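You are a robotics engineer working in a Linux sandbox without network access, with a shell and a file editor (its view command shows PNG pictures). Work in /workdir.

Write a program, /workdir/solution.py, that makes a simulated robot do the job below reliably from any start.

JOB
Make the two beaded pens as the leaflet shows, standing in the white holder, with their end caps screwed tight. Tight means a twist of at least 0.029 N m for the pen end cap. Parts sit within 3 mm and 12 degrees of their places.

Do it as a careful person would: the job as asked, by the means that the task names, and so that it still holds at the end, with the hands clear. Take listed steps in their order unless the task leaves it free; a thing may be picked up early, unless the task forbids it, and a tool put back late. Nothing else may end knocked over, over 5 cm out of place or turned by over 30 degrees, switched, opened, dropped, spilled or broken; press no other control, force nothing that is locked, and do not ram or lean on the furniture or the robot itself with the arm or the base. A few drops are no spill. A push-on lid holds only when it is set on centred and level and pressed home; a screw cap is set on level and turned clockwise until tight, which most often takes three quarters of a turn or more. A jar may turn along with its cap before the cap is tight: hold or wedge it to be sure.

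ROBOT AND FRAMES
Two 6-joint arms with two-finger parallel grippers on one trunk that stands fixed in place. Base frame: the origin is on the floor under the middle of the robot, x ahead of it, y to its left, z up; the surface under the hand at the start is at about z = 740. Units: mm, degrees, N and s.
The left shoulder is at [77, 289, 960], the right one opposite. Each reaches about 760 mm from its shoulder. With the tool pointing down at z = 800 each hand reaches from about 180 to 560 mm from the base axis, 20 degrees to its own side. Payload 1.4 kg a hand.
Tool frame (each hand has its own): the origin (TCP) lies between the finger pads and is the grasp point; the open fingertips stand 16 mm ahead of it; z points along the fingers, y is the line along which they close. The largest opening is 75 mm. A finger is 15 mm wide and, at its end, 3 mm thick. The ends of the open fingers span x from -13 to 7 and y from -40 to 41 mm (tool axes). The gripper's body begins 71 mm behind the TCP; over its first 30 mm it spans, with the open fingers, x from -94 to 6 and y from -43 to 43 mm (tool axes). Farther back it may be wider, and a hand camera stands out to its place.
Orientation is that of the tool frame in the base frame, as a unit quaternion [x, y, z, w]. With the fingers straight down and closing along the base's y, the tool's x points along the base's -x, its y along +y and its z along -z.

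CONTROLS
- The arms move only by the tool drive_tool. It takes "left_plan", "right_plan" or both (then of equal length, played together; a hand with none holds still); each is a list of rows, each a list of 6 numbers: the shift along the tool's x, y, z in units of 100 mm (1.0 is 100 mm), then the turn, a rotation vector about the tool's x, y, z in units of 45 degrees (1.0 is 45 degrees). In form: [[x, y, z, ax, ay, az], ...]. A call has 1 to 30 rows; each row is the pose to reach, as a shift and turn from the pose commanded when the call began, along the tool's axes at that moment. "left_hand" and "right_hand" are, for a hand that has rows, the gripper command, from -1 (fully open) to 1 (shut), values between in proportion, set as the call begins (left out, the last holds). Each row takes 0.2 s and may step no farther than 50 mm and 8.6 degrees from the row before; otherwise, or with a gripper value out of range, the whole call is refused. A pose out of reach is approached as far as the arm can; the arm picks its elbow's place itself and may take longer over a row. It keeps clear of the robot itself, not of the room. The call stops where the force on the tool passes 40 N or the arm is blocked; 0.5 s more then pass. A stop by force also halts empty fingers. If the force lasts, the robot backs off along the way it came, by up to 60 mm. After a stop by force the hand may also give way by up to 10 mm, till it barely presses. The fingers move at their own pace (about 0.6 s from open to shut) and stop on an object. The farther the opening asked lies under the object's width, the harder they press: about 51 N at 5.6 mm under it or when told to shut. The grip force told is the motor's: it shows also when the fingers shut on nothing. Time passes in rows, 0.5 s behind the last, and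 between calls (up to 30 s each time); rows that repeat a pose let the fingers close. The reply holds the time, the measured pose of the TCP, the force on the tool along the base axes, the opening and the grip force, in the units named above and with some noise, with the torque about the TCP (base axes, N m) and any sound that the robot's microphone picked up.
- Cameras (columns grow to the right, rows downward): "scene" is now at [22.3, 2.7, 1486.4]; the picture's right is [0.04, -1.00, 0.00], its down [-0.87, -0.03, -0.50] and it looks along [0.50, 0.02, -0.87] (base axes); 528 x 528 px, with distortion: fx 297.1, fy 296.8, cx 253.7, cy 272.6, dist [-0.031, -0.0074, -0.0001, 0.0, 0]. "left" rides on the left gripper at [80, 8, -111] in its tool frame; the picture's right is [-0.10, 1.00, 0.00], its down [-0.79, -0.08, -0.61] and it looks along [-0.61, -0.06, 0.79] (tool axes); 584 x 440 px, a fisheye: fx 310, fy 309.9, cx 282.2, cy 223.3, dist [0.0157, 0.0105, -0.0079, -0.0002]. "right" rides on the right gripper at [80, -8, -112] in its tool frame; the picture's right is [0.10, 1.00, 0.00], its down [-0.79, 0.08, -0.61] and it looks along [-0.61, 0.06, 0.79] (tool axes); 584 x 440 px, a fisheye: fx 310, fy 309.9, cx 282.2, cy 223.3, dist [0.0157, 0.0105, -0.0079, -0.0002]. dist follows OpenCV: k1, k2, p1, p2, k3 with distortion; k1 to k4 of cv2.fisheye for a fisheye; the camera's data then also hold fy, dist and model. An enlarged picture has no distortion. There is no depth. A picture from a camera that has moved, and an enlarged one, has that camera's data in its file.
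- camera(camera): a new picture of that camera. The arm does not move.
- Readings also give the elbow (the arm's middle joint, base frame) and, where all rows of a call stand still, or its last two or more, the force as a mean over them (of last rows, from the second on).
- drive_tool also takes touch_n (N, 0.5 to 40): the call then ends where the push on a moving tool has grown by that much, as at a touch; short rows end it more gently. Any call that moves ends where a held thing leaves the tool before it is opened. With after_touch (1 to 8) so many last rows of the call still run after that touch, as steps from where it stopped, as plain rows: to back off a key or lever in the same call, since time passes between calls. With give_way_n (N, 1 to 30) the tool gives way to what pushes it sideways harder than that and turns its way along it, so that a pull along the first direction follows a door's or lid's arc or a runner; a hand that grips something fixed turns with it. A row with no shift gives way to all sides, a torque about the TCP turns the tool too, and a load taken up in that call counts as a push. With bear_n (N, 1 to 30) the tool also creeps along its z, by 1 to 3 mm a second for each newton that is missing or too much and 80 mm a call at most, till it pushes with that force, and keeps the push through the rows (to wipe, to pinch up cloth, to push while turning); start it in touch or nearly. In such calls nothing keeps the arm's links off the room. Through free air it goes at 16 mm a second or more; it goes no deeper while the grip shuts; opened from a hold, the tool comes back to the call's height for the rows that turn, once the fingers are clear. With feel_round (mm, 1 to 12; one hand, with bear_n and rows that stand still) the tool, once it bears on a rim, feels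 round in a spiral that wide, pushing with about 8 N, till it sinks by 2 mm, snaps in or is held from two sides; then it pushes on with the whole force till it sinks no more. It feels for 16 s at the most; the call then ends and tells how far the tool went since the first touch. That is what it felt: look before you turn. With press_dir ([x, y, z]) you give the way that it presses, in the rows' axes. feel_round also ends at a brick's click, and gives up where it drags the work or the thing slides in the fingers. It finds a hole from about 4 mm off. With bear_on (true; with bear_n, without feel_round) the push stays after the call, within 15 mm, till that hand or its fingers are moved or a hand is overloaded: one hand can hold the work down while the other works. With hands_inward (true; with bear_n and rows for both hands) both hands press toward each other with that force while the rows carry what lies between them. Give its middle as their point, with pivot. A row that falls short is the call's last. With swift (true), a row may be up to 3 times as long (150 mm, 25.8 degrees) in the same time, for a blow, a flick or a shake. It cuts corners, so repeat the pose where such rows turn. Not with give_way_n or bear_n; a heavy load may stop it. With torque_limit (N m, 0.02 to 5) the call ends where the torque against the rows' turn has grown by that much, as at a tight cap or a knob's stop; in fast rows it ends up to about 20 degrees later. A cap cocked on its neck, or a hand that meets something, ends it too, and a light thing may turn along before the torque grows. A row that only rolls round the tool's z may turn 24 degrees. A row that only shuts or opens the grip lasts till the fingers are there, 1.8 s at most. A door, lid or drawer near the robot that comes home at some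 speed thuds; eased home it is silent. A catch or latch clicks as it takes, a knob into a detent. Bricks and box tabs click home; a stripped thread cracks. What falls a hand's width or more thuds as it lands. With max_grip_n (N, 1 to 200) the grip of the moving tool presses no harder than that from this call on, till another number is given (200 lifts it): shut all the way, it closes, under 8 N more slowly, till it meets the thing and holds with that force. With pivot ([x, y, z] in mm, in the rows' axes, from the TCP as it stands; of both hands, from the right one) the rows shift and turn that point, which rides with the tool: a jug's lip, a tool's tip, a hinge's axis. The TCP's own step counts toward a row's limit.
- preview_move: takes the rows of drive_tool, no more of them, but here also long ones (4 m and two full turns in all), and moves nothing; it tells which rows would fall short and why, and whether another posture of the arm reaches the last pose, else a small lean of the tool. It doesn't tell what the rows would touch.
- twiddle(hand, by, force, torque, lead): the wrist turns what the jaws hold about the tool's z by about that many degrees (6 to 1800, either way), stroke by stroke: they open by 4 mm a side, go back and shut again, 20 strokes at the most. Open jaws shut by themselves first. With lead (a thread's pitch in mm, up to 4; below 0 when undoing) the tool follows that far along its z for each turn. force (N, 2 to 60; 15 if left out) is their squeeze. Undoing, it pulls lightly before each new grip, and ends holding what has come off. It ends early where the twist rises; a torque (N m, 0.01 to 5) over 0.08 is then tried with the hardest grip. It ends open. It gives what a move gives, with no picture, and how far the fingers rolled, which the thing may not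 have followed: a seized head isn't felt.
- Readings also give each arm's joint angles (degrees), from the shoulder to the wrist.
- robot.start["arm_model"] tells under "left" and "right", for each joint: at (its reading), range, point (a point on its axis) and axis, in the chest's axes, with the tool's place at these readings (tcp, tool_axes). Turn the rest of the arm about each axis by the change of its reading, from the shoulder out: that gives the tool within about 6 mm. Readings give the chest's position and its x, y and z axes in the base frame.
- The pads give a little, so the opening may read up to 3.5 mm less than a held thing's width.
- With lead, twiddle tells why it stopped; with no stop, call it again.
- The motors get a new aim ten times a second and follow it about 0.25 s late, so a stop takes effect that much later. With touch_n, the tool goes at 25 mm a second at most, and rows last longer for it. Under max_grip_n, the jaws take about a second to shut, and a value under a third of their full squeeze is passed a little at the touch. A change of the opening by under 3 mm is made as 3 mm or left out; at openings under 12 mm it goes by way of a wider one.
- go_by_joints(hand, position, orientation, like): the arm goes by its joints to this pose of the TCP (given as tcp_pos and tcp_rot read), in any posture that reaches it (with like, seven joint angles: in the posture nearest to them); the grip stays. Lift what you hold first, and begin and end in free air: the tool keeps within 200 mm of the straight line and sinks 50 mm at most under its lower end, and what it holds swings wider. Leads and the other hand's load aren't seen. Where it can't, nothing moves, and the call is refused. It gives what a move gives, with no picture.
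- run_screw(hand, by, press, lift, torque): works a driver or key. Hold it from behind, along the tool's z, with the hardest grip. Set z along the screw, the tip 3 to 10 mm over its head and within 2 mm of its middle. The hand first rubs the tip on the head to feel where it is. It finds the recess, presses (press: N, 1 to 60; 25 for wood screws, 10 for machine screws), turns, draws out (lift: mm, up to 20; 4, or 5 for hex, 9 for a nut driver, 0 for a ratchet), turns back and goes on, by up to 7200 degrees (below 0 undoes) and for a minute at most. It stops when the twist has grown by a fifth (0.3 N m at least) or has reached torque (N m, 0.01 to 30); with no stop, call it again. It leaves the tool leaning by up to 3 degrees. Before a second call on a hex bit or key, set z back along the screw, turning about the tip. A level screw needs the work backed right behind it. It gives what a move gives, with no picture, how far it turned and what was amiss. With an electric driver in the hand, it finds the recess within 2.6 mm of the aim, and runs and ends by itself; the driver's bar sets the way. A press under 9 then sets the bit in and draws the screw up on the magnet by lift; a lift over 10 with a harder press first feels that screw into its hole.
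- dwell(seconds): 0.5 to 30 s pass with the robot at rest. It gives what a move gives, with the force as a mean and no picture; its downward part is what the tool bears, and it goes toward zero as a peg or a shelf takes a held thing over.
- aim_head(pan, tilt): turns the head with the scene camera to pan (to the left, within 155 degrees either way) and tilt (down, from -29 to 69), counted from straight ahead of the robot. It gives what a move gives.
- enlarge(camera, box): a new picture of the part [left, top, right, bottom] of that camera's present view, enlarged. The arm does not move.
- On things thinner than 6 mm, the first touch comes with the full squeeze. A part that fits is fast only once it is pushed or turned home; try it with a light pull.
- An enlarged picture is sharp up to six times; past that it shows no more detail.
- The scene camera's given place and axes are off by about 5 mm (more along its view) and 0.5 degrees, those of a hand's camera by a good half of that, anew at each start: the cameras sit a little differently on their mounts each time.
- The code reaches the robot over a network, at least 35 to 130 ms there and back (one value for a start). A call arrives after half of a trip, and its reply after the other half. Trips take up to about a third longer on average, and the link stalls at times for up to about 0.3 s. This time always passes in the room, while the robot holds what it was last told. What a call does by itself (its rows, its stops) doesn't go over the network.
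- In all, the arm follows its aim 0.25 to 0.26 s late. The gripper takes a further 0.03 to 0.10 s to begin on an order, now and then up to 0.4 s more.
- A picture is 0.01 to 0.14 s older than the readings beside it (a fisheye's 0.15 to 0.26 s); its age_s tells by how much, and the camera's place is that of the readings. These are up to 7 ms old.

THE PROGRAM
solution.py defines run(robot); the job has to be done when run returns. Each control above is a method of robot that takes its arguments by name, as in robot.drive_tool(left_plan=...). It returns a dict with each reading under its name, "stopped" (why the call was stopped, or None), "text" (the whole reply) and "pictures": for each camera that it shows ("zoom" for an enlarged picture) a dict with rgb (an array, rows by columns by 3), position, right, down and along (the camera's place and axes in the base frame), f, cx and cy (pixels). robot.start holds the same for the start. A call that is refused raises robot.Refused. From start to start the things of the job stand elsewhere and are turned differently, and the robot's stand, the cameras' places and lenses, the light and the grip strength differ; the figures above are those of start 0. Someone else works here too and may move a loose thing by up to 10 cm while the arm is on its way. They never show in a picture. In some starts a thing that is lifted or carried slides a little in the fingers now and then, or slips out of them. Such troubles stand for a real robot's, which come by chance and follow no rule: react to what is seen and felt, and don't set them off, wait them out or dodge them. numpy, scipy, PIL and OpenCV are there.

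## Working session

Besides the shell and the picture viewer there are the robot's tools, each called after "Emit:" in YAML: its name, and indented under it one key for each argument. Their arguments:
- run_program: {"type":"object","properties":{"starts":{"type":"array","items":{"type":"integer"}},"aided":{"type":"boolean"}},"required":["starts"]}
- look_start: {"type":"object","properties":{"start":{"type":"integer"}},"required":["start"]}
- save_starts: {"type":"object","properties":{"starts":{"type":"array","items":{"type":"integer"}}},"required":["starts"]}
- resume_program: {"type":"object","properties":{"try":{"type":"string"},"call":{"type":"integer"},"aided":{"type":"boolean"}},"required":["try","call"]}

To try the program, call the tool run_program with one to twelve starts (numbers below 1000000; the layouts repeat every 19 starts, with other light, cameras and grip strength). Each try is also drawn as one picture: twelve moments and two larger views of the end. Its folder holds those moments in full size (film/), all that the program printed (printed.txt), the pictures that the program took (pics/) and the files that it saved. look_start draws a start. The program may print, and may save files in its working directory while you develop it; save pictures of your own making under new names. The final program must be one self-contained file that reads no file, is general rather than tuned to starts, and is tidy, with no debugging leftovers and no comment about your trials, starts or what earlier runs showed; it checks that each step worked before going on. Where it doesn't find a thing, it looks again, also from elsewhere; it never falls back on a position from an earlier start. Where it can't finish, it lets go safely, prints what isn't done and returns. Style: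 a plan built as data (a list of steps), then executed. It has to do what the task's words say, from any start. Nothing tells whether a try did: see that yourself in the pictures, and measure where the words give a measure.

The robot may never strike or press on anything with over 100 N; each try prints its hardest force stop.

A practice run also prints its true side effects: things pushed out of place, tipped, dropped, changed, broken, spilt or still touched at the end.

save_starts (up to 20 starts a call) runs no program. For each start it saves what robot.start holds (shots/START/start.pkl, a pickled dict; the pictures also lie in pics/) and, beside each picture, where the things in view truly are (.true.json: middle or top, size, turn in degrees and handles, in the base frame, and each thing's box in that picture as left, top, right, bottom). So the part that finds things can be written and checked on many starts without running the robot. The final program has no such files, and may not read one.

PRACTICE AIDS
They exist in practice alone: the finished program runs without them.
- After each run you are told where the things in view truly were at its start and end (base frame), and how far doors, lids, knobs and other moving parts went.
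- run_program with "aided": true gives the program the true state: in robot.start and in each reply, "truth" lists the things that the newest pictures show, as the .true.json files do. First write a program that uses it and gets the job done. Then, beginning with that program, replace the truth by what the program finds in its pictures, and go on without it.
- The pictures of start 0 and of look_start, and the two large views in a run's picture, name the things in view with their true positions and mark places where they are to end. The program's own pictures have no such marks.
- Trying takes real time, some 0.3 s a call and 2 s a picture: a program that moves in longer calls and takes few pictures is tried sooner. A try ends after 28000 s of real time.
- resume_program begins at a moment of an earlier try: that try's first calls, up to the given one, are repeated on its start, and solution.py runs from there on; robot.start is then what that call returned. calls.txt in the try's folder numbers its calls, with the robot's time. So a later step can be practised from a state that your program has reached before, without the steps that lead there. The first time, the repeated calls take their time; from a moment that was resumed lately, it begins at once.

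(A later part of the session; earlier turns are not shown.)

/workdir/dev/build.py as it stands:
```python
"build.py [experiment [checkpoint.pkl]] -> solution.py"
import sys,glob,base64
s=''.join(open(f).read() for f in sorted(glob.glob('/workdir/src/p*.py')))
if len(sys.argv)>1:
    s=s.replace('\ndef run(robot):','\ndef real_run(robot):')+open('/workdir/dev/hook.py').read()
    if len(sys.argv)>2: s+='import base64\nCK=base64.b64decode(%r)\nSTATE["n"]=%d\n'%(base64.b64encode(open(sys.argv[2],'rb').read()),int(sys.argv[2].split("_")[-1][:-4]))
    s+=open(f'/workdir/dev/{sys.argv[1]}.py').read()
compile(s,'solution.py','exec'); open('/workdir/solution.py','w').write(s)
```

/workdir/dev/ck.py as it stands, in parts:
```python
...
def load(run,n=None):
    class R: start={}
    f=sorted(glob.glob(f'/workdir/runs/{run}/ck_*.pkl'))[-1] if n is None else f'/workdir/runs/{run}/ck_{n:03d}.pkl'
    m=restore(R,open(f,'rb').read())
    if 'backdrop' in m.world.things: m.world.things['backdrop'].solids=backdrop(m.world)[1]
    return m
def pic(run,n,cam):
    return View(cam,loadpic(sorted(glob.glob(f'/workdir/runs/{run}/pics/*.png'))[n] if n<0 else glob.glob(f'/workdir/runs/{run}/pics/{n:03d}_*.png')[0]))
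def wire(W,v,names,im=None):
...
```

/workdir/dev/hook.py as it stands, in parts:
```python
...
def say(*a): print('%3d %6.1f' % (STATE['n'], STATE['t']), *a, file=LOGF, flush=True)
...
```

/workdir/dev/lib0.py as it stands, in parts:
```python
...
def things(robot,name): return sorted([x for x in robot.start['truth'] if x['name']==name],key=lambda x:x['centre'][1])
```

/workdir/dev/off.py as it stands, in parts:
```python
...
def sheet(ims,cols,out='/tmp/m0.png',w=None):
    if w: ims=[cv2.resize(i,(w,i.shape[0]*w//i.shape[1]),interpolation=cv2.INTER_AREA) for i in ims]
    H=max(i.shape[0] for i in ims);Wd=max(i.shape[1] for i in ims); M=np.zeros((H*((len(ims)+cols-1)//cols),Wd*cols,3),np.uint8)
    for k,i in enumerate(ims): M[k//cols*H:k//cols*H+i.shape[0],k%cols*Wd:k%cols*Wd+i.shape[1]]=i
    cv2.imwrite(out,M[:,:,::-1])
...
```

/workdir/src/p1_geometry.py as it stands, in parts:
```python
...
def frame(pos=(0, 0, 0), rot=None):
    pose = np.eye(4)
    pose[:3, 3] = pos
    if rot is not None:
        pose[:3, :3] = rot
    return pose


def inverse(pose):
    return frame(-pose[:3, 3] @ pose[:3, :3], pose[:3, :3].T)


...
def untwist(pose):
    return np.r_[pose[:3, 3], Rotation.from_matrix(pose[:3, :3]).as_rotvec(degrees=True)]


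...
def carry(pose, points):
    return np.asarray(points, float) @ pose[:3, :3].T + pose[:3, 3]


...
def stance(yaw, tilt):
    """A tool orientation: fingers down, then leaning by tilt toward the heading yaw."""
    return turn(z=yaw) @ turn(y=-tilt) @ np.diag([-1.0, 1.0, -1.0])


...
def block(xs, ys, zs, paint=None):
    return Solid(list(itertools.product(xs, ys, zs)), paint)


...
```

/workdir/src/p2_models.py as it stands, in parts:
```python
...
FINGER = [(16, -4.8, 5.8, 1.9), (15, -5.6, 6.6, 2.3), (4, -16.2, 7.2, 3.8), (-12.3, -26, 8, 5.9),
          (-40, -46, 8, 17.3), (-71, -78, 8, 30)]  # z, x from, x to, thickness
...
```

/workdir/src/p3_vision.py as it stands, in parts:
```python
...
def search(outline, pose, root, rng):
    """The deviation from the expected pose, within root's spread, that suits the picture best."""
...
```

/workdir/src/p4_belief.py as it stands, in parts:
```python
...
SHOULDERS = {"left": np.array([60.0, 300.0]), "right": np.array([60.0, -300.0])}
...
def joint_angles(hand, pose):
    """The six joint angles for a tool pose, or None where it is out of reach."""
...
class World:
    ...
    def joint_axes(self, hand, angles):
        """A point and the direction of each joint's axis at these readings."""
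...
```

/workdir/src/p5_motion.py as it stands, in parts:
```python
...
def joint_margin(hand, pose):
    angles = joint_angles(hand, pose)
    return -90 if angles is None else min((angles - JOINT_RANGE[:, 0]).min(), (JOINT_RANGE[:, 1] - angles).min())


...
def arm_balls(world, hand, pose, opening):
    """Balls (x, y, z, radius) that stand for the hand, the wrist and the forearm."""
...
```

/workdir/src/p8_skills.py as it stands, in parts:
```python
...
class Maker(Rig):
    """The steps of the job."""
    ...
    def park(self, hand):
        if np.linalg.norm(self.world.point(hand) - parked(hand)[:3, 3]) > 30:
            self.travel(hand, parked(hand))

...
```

View /tmp/m0.png

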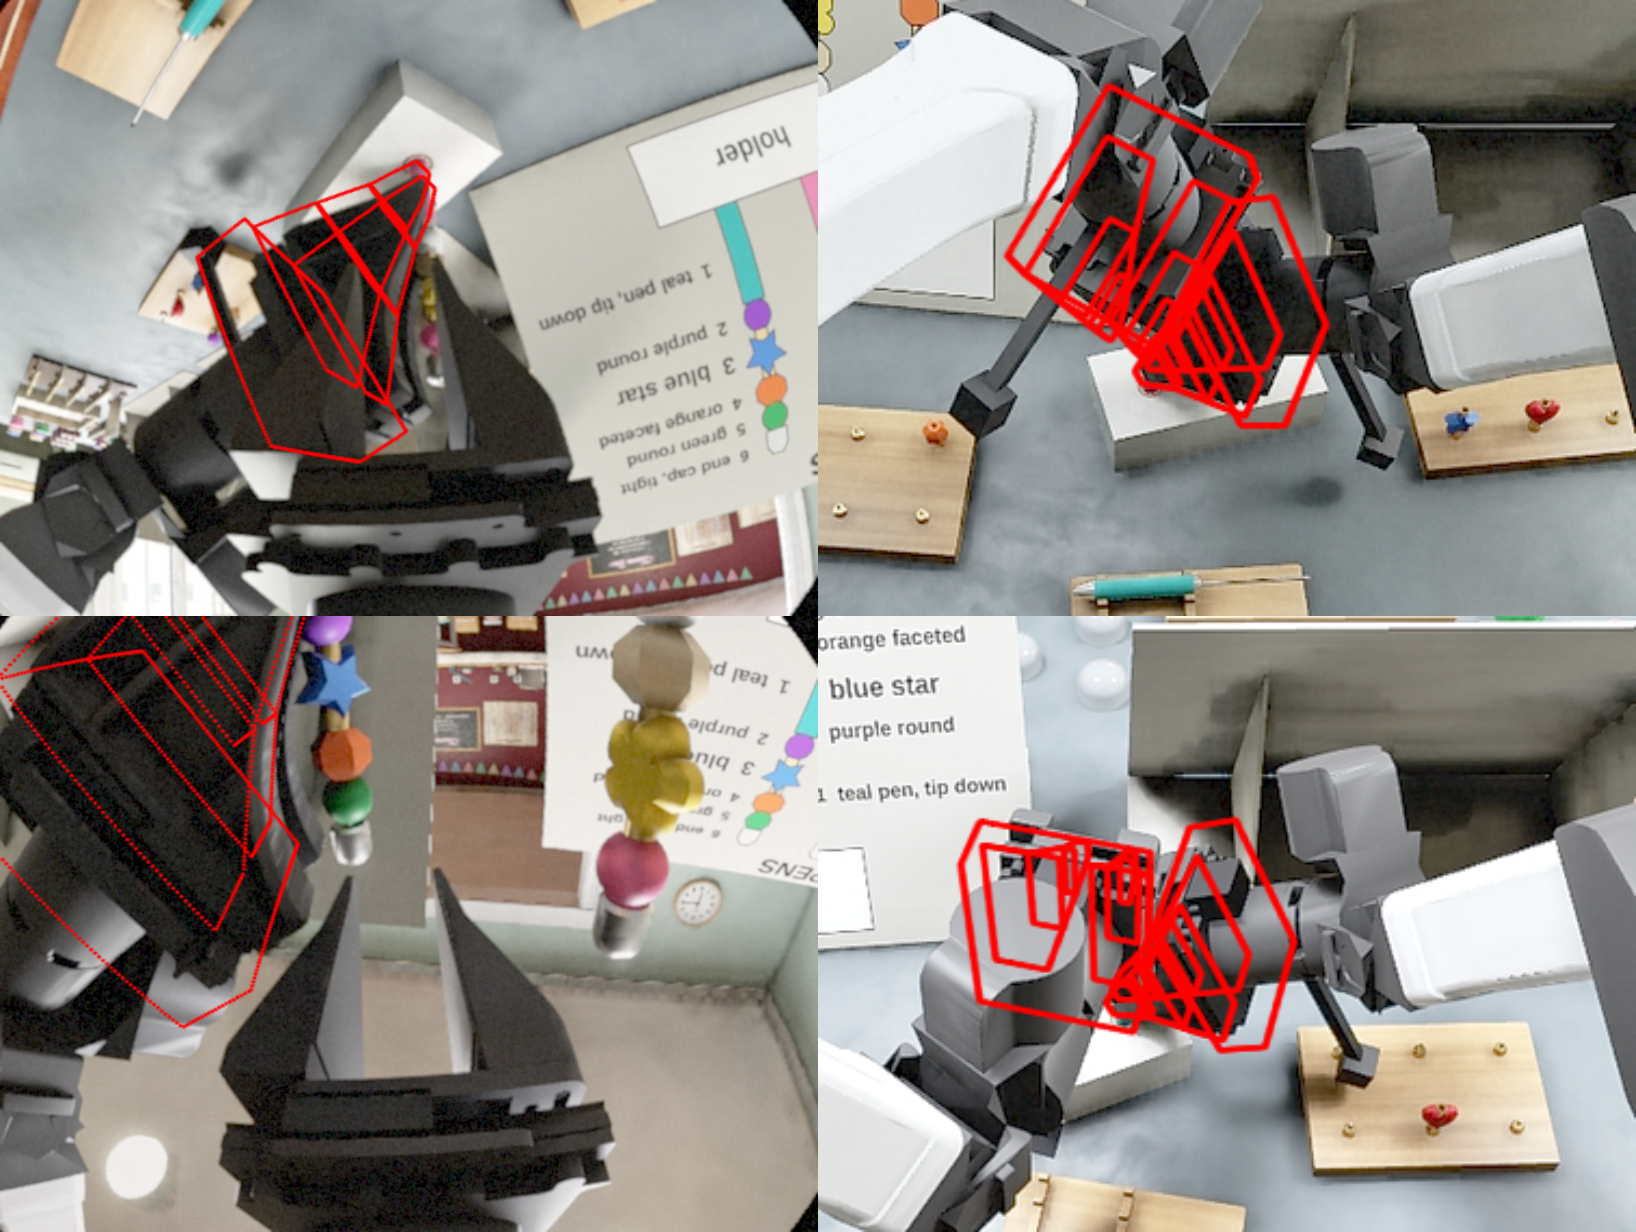

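```bash
cd /workdir; cat > /tmp/v.py <<'E'
exec(open('/workdir/dev/ck.py').read())
ims=[]
FINGER[:]=[(16, -4.8, 5.8, 1.9), (15, -5.6, 6.6, 2.3), (4, -16.2, 7.2, 3.8), (-12.3, -26, 8, 5.9),(-35,-46,8,15),(-60,-90,8,26)]
for st in (42,43):
    m=load(f'019_start{st}'); W=m.world
    for h in SHOULDERS:
        W.things[h+' camera'].solids=[block((-11,11),(-11,11),(-24,-2))]
    v=pic(f'019_start{st}',-3,'left'); ims.append(cv2.resize(wire(W,v,['right','right camera']),None,fx=1.4,fy=1.4)[:,:560])
    v=pic(f'019_start{st}',-2,'right'); ims.append(cv2.resize(wire(W,v,['left camera'])[220:,384:],(560,616)))
    v=pic(f'019_start{st}',-1,'scene'); ims.append(cv2.resize(wire(W,v,['right camera','left camera'])[100:300,200:460],(728,560)))
sheet(ims,3)
E
python3 /tmp/v.py && echo ok
```

```text
ok
```

View /tmp/m0.png

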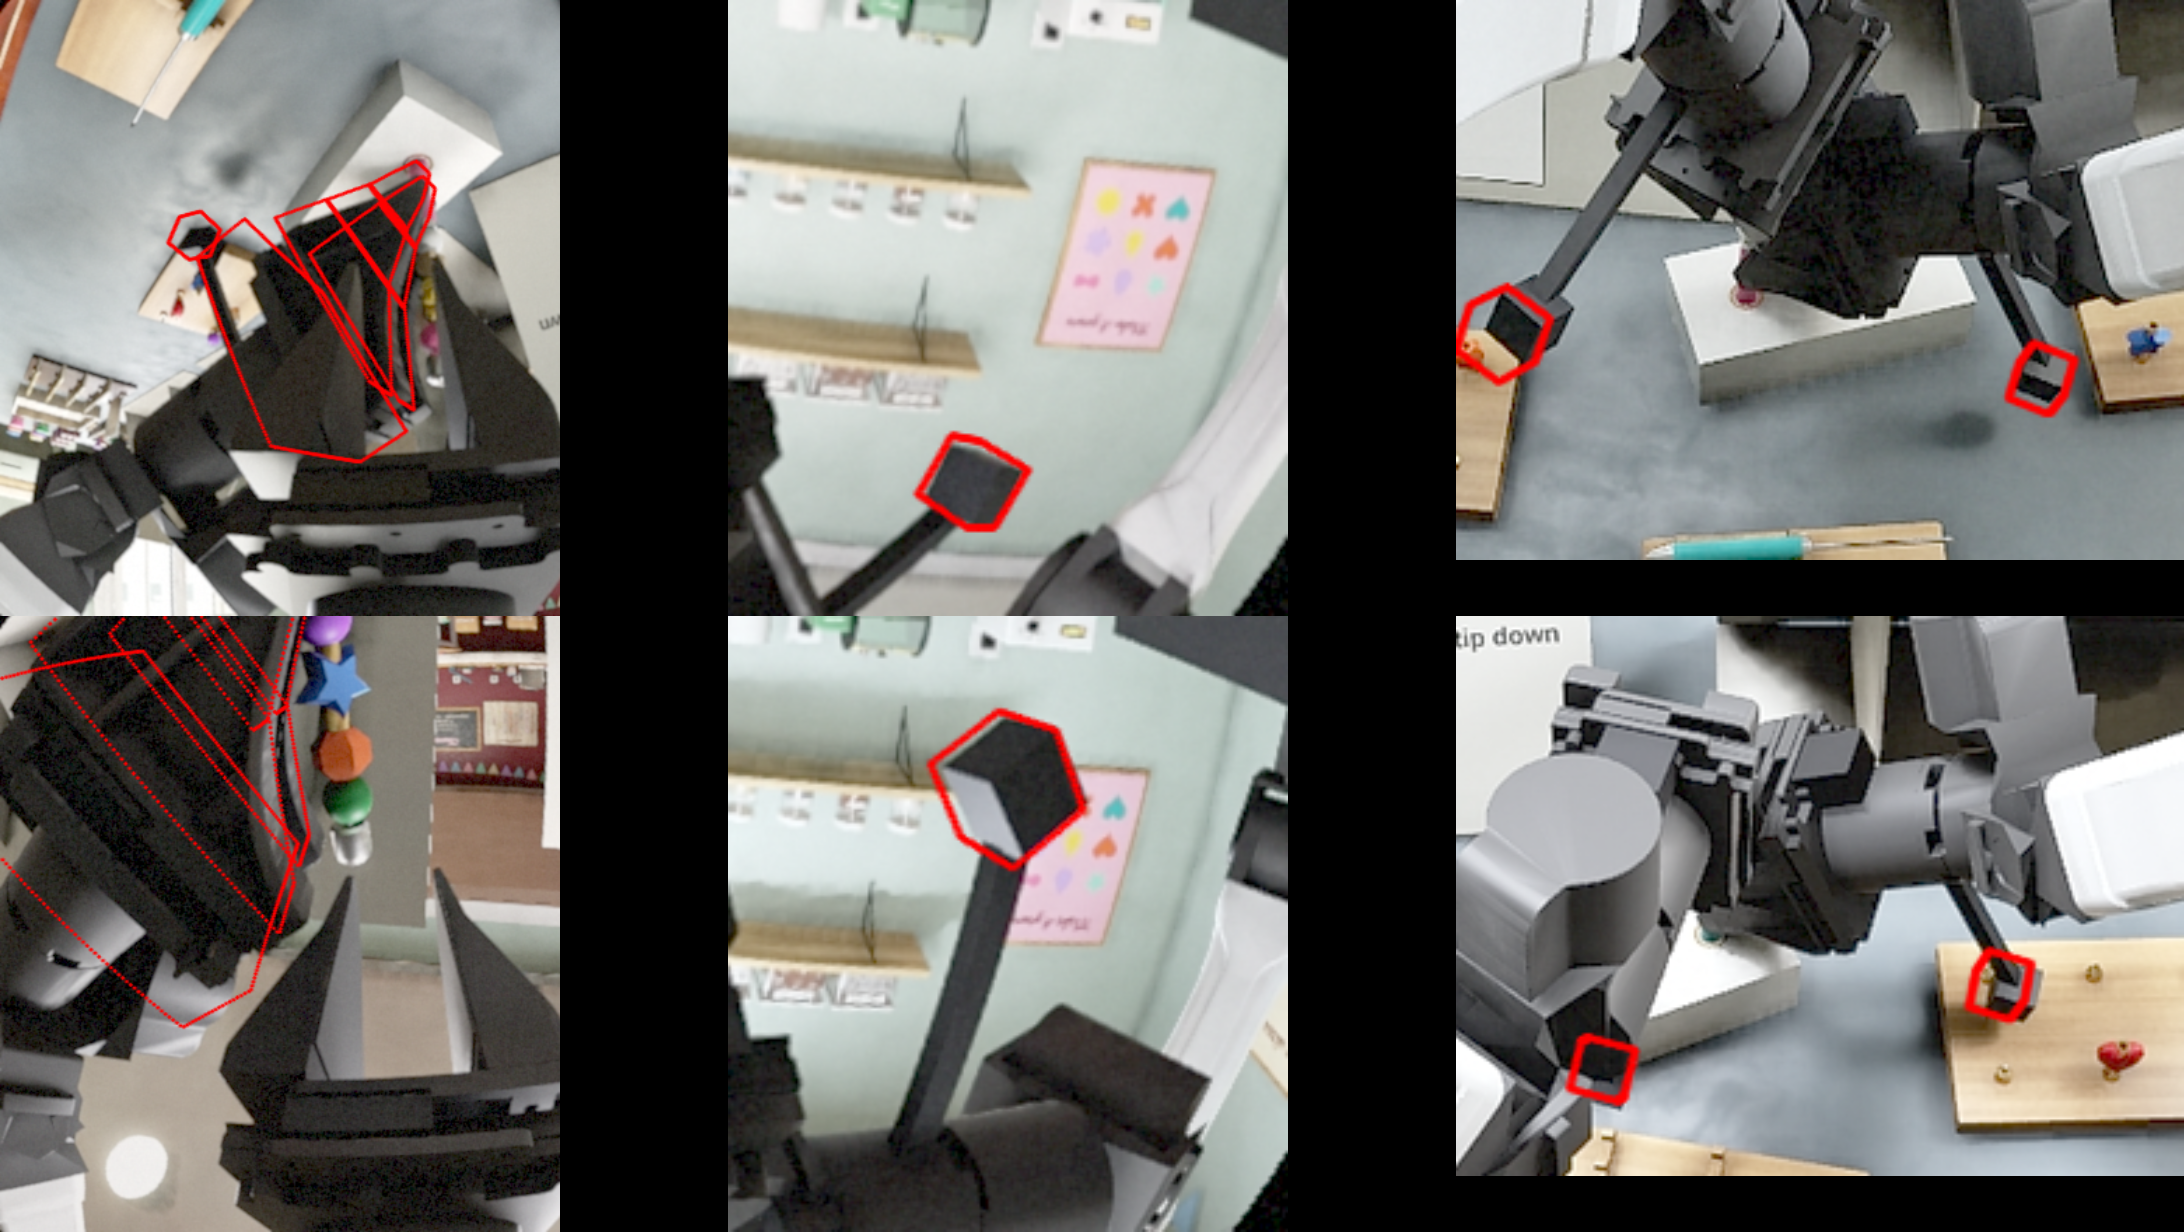

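```bash
cd /workdir; tail -12 runs/019_start47/log.txt | cut -c1-140; grep -h "fit" runs/019_start*/log.txt | awk '{k=$4=="scene"?"scene ":""; n=""; for(i=5;$i!="OK"&&$i!="FAIL";i++) n=n" "$i; k=k n; c[k]++; s[k]+=$(i+1); if($i=="FAIL")f[k]++} END{for(k in c) printf "%s n=%d mean %.2f fail %d;  ",k,c[k],s[k]/c[k],f[k]}'; cat > /tmp/v.py <<'E'
exec(open('/workdir/dev/off.py').read())
O=sorted(glob.glob('/workdir/runs/019_start47/ov_*.jpg'))[-3:]; F=sorted(glob.glob('/workdir/runs/019_start51/pics/*.png'))
ims=[cv2.imread(f)[:,:,::-1] for f in O]+[cv2.imread(f)[:,:,::-1] for f in (F[-4],F[-3])]+[cv2.imread(F[-1])[170:400,150:380,::-1]]
sheet(ims,3,w=500)
E
python3 /tmp/v.py
```

```text
165  211.8 == take_part left yellow flower pink pen
165  211.8 == park right
166  216.5 play right 18  at [ 358.1 -341.2 1068.3] err [ 1.27  1.04 -2.41] 0.4 F [-0.5, -1.0, -0.2] w 32.6 0.0  
167  217.8 play left 2 {'max_grip_n': 200, 'left_hand': 0.47} at [388.  138.5 949.3] err [-0.75  0.76 -0.45] 0.4 F [0.0, -0.4, -0.3] w 19.6 
168  221.3 play left 14  at [380.4 233.6 822.7] err [-0.2  -1.62  0.66] 0.6 F [-0.1, -0.1, 0.1] w 19.6 0.0  
169  221.3    fit left left OK 0.70 [ 0.75  0.08 -0.45  0.07 -0.   -0.01]
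169  221.3    fit left left board OK 0.71 [ 1.64  0.36 -1.15 -0.02 -0.21  0.61]
170  223.9 play left 8  at [386.6 220.2 790.9] err [2.62 0.8  2.32] 0.5 F [0.0, 1.0, 1.4] w 19.6 0.1  
171  223.9    fit left yellow flower FAIL 0.24 [-0.47 -0.96 -0.99 -0.1  -0.   -0.22]
172  223.9    fit left yellow flower FAIL 0.23 [-0.41 -0.93 -1.04 -0.01 -0.02 -0.13]
172  223.9 TROUBLE the yellow flower is not where it was
172  223.9 CHECKPOINT trouble
 left cap n=54 mean 0.91 fail 0;   holder n=59 mean 0.94 fail 0;   right cap n=19 mean 0.92 fail 0;   pink pen n=307 mean 0.92 fail 5;   orange faceted n=17 mean 0.84 fail 0;   blue star n=16 mean 0.61 fail 5;   right board n=17 mean 0.86 fail 0;  scene  rest n=8 mean 0.72 fail 0;   right n=28 mean 0.74 fail 3;   teal pen n=74 mean 0.90 fail 2;   pink round n=34 mean 0.94 fail 1;   beige faceted n=67 mean 0.95 fail 0;  scene  left board n=8 mean 0.88 fail 0;   yellow flower n=38 mean 0.65 fail 10;   left n=49 mean 0.80 fail 2;  scene  right board n=8 mean 0.89 fail 0;   left board n=21 mean 0.80 fail 0;   white round n=94 mean 0.96 fail 2;   green round n=14 mean 0.93 fail 0;   rest n=17 mean 0.69 fail 0;  scene  holder n=8 mean 0.96 fail 0;   purple round n=13 mean 0.92 fail 1;  
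```

View /tmp/m0.png

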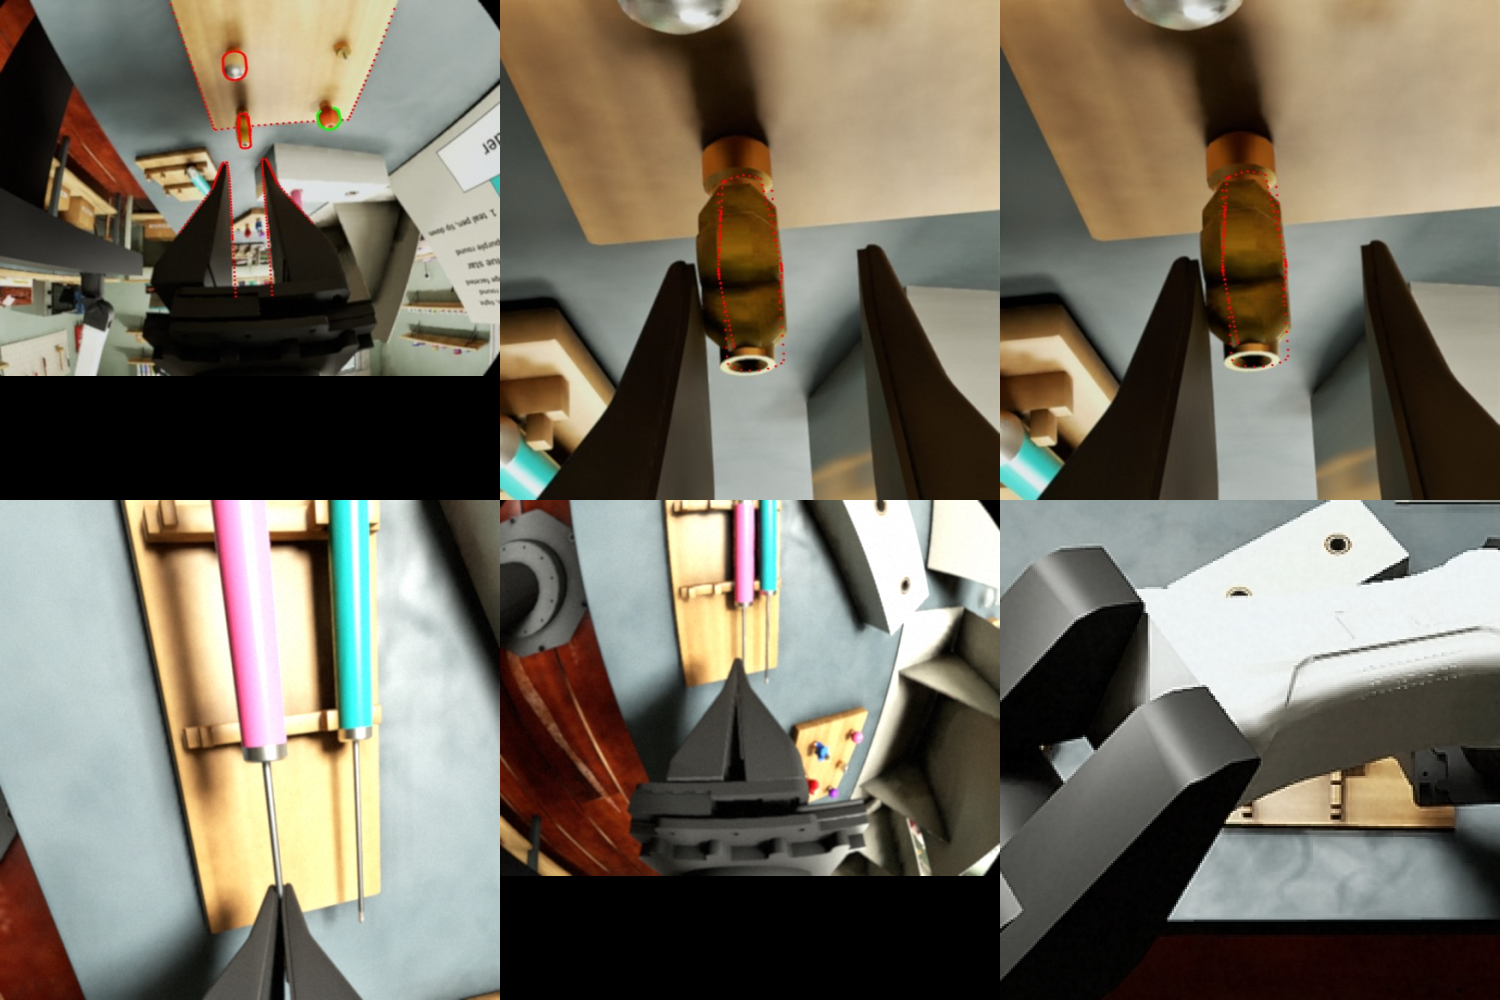

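```bash
cd /workdir; cat > /tmp/v.py <<'E'
exec(open('/workdir/dev/off.py').read())
import re
ims=[]
for st,name,pick in ((43,'yellow flower',(0,2,3,4,5,7,8,12)),(42,'yellow flower',(0,3,4,5,7,8,10,-1)),(43,'blue star',(0,2,3,4,5,7,8,-1))):
    L=[l.split() for l in open(f'/workdir/runs/019_start{st}/log.txt') if ' fit ' in l and name in l]
    for k in pick:
        l=L[k]; im=cv2.imread(f'/workdir/runs/019_start{st}/ov_{int(l[0]):03d}.jpg')[:,:,::-1]; h,w=im.shape[:2]
        red=(im[...,0]>200)&(im[...,1]<60)&(im[...,2]<60); hsv=cv2.cvtColor(np.ascontiguousarray(im),cv2.COLOR_RGB2HSV)
        c=im[h//2-170:h//2+170,w//2-135:w//2+135].copy(); cv2.putText(c,l[3][0]+' '+l[7],(3,18),0,.6,(0,255,0),2); ims.append(c)
sheet(ims,8,w=250)
E
python3 /tmp/v.py
```

```text
(no output)
```

View /tmp/m0.png

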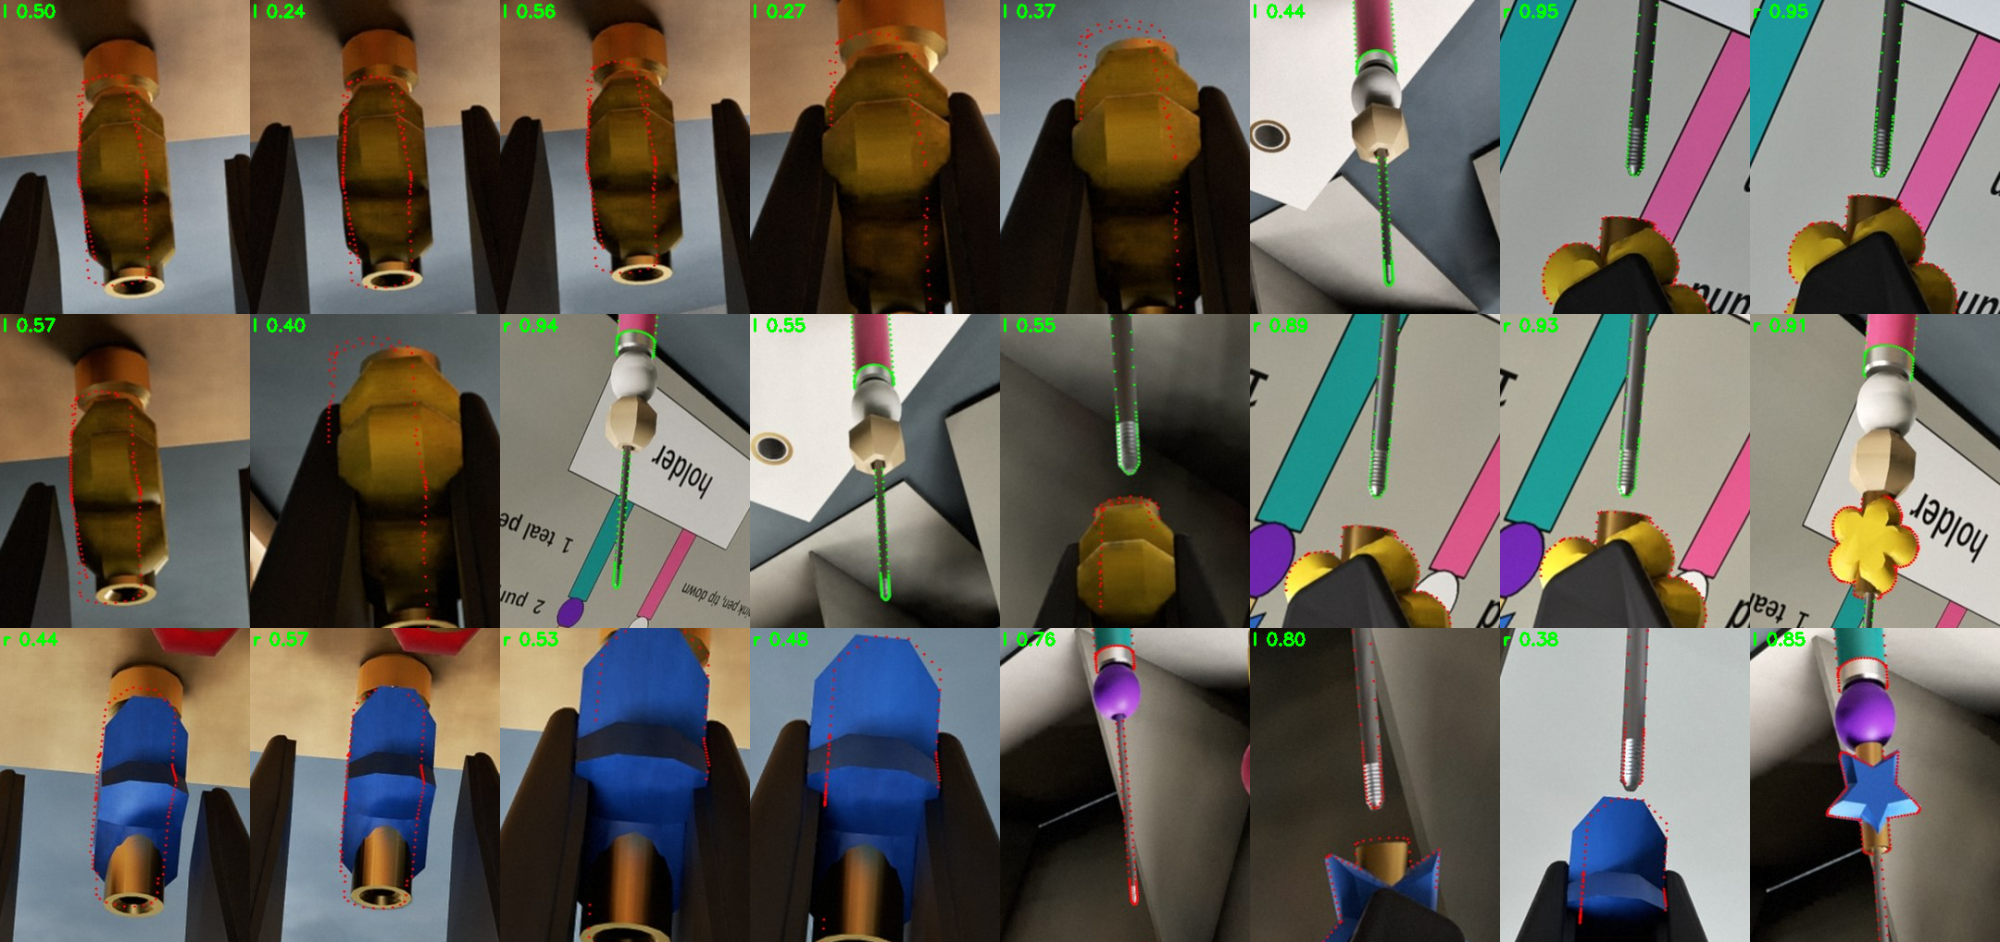

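```bash
cd /workdir; python3 - <<'E'
import pickle
R=pickle.load(open('/workdir/runs/019_start43/rec.pkl','rb'))
last=None
for n,(a,k,r) in enumerate(R):
    for t in r.get('truth') or []:
        if t['name']=='pen holder' and (t['centre'],t['yaw'])!=last: last=(t['centre'],t['yaw']); print(n,last)
E
cat > dev/x5.py <<'E'
def main(robot):
    m=Maker(robot); W=m.world; out=[]
    for h in SHOULDERS: m.park(h)
    for h,yaw,tilt,y,z in [('left',-150,-20,40,780),('left',-150,-20,40,830),('left',-150,-20,40,900),('left',-150,-20,150,830),('left',-150,0,40,780),('left',-90,-20,40,780),('left',-90,-20,-50,780),('left',-50,30,0,780),('left',-50,30,0,900),('left',-50,30,0,1000),('left',-60,70,-50,900),('left',-30,30,150,780),('left',-30,0,150,780),('left',-30,0,0,780),('left',-30,0,0,900),('left',-120,10,0,780),('left',0,30,300,780),('right',50,30,0,780),('right',30,0,0,780),('right',150,-20,0,780)]:
        poses=[frame((x,y,z),stance(yaw,tilt)) for x in range(400,110,-10)]; back=inverse(m.aim[h])
        r=robot.preview_move(**{h+'_plan':[(untwist(back@p)/np.repeat([100,45],3)).tolist() for p in poses]})
        out.append((h,poses,r['text'])); say(h,yaw,tilt,y,z,r['text'][:420])
    say(list(r)); pickle.dump(out,open('prev.pkl','wb'))
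E
python3 dev/build.py x5
```

```text
0 ([509.0, 40.0, 760.0], 113.0)
767 ([509.0, 39.0, 760.0], 112.0)
773 ([509.0, 38.0, 760.0], 112.0)
779 ([509.0, 37.0, 760.0], 112.0)
781 ([509.0, 36.0, 760.0], 112.0)
783 ([509.0, 35.0, 760.0], 112.0)
793 ([509.0, 34.0, 760.0], 112.0)
794 ([509.0, 33.0, 760.0], 113.0)
795 ([509.0, 32.0, 760.0], 113.0)
796 ([510.0, 32.0, 760.0], 113.0)
```

Emit:
run_program:
  starts: [2]
  aided: true

```text
start 2: the program ran to its end; ended at 8 s after 22 calls; force stops 0; side effects: none; picture: runs/020_start2/film.png
truly, at the start (base frame, mm): pen holder middle [488.0, 78.0, 760.0], turned 78.0 degrees; beadable pen middle [344.0, 128.0, 764.0], turned -83.0 degrees; round bead middle [537.0, 310.0, 769.0], turned -69.0 degrees; faceted bead middle [376.0, -201.0, 769.0], turned -120.0 degrees; flower bead middle [500.0, 238.0, 774.0], turned -69.0 degrees; round bead middle [483.0, -136.0, 769.0], turned -120.0 degrees; beadable pen middle [387.0, 133.0, 764.0], turned -83.0 degrees; round bead middle [428.0, -231.0, 769.0], turned -120.0 degrees; star bead middle [431.0, -106.0, 774.0], turned -120.0 degrees; faceted bead middle [557.0, 258.0, 769.0], turned -69.0 degrees; round bead middle [462.0, 340.0, 769.0], turned -69.0 degrees; pen end cap middle [481.0, 289.0, 769.0], turned -69.0 degrees; pen end cap middle [455.0, -183.0, 769.0], turned -120.0 degrees; short divider middle [390.0, -620.0, 764.0], turned -90.0 degrees; long divider middle [430.0, -620.0, 764.0], turned -90.0 degrees; short divider middle [470.0, -620.0, 764.0], turned -90.0 degrees
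truly, at the end (base frame, mm): pen holder middle [488.0, 78.0, 760.0], turned 78.0 degrees; beadable pen middle [344.0, 128.0, 764.0], turned -83.0 degrees; faceted bead middle [376.0, -201.0, 769.0], turned -120.0 degrees; flower bead middle [500.0, 238.0, 774.0], turned -69.0 degrees; round bead middle [483.0, -136.0, 769.0], turned -120.0 degrees; beadable pen middle [387.0, 133.0, 764.0], turned -83.0 degrees; round bead middle [428.0, -231.0, 769.0], turned -120.0 degrees; star bead middle [431.0, -106.0, 774.0], turned -120.0 degrees; faceted bead middle [557.0, 258.0, 769.0], turned -69.0 degrees; pen end cap middle [481.0, 289.0, 769.0], turned -69.0 degrees; pen end cap middle [455.0, -183.0, 769.0], turned -120.0 degrees; cube bead middle [518.0, 361.0, 768.0], turned -69.0 degrees; heart bead middle [403.0, -153.0, 774.0], turned -120.0 degrees; pin board middle [509.0, 299.0, 754.0], turned -69.0 degrees; pin board middle [429.0, -168.0, 754.0], turned -120.0 degrees; pen rest middle [365.0, 134.0, 752.0], turned -83.0 degrees
```

```bash
cd /workdir; head -9 runs/020_start2/log.txt | tail -3 | cut -c1-500; cat > /tmp/t.py <<'E'
exec(open('/workdir/dev/ck.py').read())
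import re
W=load('019_start40').world
for h,poses,t in pickle.load(open('/workdir/runs/020_start2/prev.pkl','rb')):
    m=re.search(r'rows? (\d+)',t); why=re.search(r'\(row (\d+): ([^;]*);',t)
    if not why: print(h,poses[0][:3,3],t[:100]); continue
    p=poses[int(m[1])-1]; B=arm_balls(W,h,p,75); k=np.argsort(B[:,0]-B[:,3])[:1]; a=joint_angles(h,p)
    wp=W.joint_axes(h,a)[3][0] if a is not None else None
    print(h[0],p[:3,3],'tz',p[:3,2],why[2][-22:],'margin %.0f'%joint_margin(h,p),B[k].round(0),'wrist',carry(p,(-44,0,-166)).round(0),'cam',carry(p,(87,0,-120)).round(0))
E
python3 /tmp/t.py
```

```text
  5    6.1 left -150 -20 40 900 every row is in reach
  6    6.1 left -150 -20 150 830 left hand would fall short: row 13, 14, 15, 16, 17, 18, 19, 20, 21, 22, 23, 24, 25, 26, 27, 28, 29 (row 13: the arm would meet the robot's body; short by 9.0 mm and 0.0 degrees; no clear posture reaches the last pose from here)
  7    6.1 left -150 0 40 780 left hand would fall short: row 14, 15, 16, 17, 18, 19, 20, 21, 22, 23, 24, 25, 26, 27, 28, 29 (row 14: the arm would meet the robot's body; short by 5.0 mm and 0.0 degrees; no clear posture reaches the last pose from here)
l [280.  40. 780.] tz [ 0.3   0.17 -0.94]  meet the robot's body margin 35 [[ 127.  147. 1179.   46.]] wrist [195.  -9. 921.] cam [315.  60. 923.]
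l [280.  40. 830.] tz [ 0.3   0.17 -0.94]  meet the robot's body margin 35 [[ 115.  173. 1196.   46.]] wrist [195.  -9. 971.] cam [315.  60. 973.]
left [400.  40. 900.] every row is in reach
l [280. 150. 830.] tz [ 0.3   0.17 -0.94]  meet the robot's body margin 24 [[  93.  252. 1221.   46.]] wrist [195. 101. 971.] cam [315. 170. 973.]
l [270.  40. 780.] tz [ 0.  0. -1.]  meet the robot's body margin 27 [[ 136.  176. 1192.   46.]] wrist [232.  18. 946.] cam [345.  84. 900.]
l [220.  40. 780.] tz [-0.    0.34 -0.94]  meet the robot's body margin 30 [[ 147.  106. 1141.   46.]] wrist [220. -58. 921.] cam [220.  81. 923.]
l [400. -50. 780.] tz [-0.    0.34 -0.94] (1 is at the shoulder) margin -90 [[ 334. -117.  827.    0.]] wrist [ 400. -148.  921.] cam [400.  -9. 923.]
l [250.   0. 780.] tz [ 0.32 -0.38 -0.87]  meet the robot's body margin 41 [[ 120.  202. 1206.   46.]] wrist [221.  34. 946.] cam [163. 104. 840.]
left [400.   0. 900.] every row is in reach
left [ 400.    0. 1000.] every row is in reach
l [230. -50. 900.] tz [ 0.47 -0.81 -0.34]  meet the robot's body margin 20 [[  70.  277. 1224.   46.]] wrist [160.  72. 998.] cam [159.  73. 859.]
l [290. 150. 780.] tz [ 0.43 -0.25 -0.87]  meet the robot's body margin 22 [[ 106.  269. 1222.   46.]] wrist [251. 172. 946.] cam [173. 218. 840.]
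l [190. 150. 780.] tz [ 0.  0. -1.]  meet the robot's body margin 34 [[ 117.  241. 1217.   46.]] wrist [228. 128. 946.] cam [115. 194. 900.]
l [190.   0. 780.] tz [ 0.  0. -1.]  meet the robot's body margin 51 [[ 137.  152. 1179.   46.]] wrist [228. -22. 946.] cam [115.  43. 900.]
left [400.   0. 900.] every row is in reach
l [250.   0. 780.] tz [-0.09 -0.15 -0.98]  meet the robot's body margin 56 [[ 141.  162. 1184.   46.]] wrist [243. -13. 951.] cam [303.  92. 883.]
l [310. 300. 780.] tz [ 0.5   0.   -0.87]  meet the robot's body margin 16 [[  94.  300. 1224.   46.]] wrist [265. 300. 946.] cam [175. 300. 840.]
r [250.   0. 780.] tz [ 0.32  0.38 -0.87]  meet the robot's body margin 41 [[ 120. -201. 1206.   46.]] wrist [221. -34. 946.] cam [ 163. -104.  840.]
r [190.   0. 780.] tz [ 0.  0. -1.]  meet the robot's body margin 51 [[ 137. -152. 1179.   46.]] wrist [228.  22. 946.] cam [115. -43. 900.]
r [280.   0. 780.] tz [ 0.3  -0.17 -0.94]  meet the robot's body margin 37 [[ 128. -123. 1162.   46.]] wrist [195.  49. 921.] cam [315. -20. 923.]
```

```bash
cd /workdir; cat > dev/moved.py <<'E'
"moved.py RUN: furniture moves seen in the truth, stops and troubles"
import pickle,glob,sys,numpy as np,re
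for run in sorted(glob.glob('/workdir/runs/%03d_*'%int(sys.argv[1]))):
    R=pickle.load(open(run+'/rec.pkl','rb')); last={}; out=[]
    for n,(a,k,r) in enumerate(R):
        for t in r.get('truth') or []:
            if t['name'] in('pen holder','pen rest','pin board','pen leaflet','capsule leaflet'):
                key=t['name']+('' if t['name']!='pin board' else ' L' if t['centre'][1]>50 else ' R'); c=np.array(t['centre'][:2]+[t['yaw']])
                if key in last and np.abs(c-last[key]).max()>2.5: out.append('%d %s %s'%(n,key,c-last[key])); last[key]=c
                last.setdefault(key,c)
        if r.get('stopped') and 'torque' not in r['stopped']: out.append('%d %s'%(n,r['stopped'][11:70]))
        for l in r.get('text','').split('\n'):
            if re.search('sound|heard|thud|click|crack',l): out.append('%d %s'%(n,l[:60]))
    print(run.split('/')[-1],len(R),out[:14])
E
python3 dev/moved.py 19; cat > /tmp/t.py <<'E'
exec(open('/workdir/dev/off.py').read())
import re
for st in (42,43,47):
    F=sorted(glob.glob(f'/workdir/runs/019_start{st}/ov_*.jpg')); L=[l.split() for l in open(f'/workdir/runs/019_start{st}/log.txt') if ' fit left yellow flower' in l]
    for l in (L[0],L[-1]):
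        im=cv2.imread(f'/workdir/runs/019_start{st}/ov_{int(l[0]):03d}.jpg'); hsv=cv2.cvtColor(np.float32(im[260:330,275:310])/255,cv2.COLOR_BGR2HSV).reshape(-1,3); hsv=hsv[hsv[:,1]>.5]
        if len(hsv): print(st,np.percentile(hsv,[10,50,90],axis=0).T.round(2).tolist())
E
python3 /tmp/t.py
```

```text
019_start40 178 []
019_start42 446 ['414 pen holder [ 0. -3.  0.]', '425 pen holder [-1. -3.  1.]', '440 pen holder [ 7. -9. -2.]', '441 pen holder [ 5. -5. -2.]', '442 row 3 (left hand): the arm was blocked (hand on the other a']
019_start43 801 ['779 pen holder [ 0. -3. -1.]', '793 pen holder [ 0. -3.  0.]', '797 row 3 (left hand): the arm was blocked (hand on the other a']
019_start44 83 []
019_start46 121 []
019_start47 176 []
019_start51 61 ['57 row 6 (left hand): the held thing left the tool; the comman']
019_start56 127 []
42 [[25.05, 40.0, 43.5], [0.89, 0.94, 1.0], [0.22, 0.36, 0.43]]
42 [[19.3, 42.81, 98.58], [0.64, 0.84, 0.9], [0.32, 0.49, 0.6]]
43 [[33.67, 39.18, 41.2], [0.9, 0.93, 0.98], [0.24, 0.4, 0.44]]
43 [[17.09, 41.03, 118.29], [0.58, 0.78, 1.0], [0.05, 0.51, 0.62]]
47 [[33.12, 37.01, 40.87], [0.91, 0.94, 0.98], [0.19, 0.42, 0.5]]
47 [[33.31, 37.19, 40.91], [0.91, 0.94, 0.98], [0.13, 0.4, 0.51]]
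```

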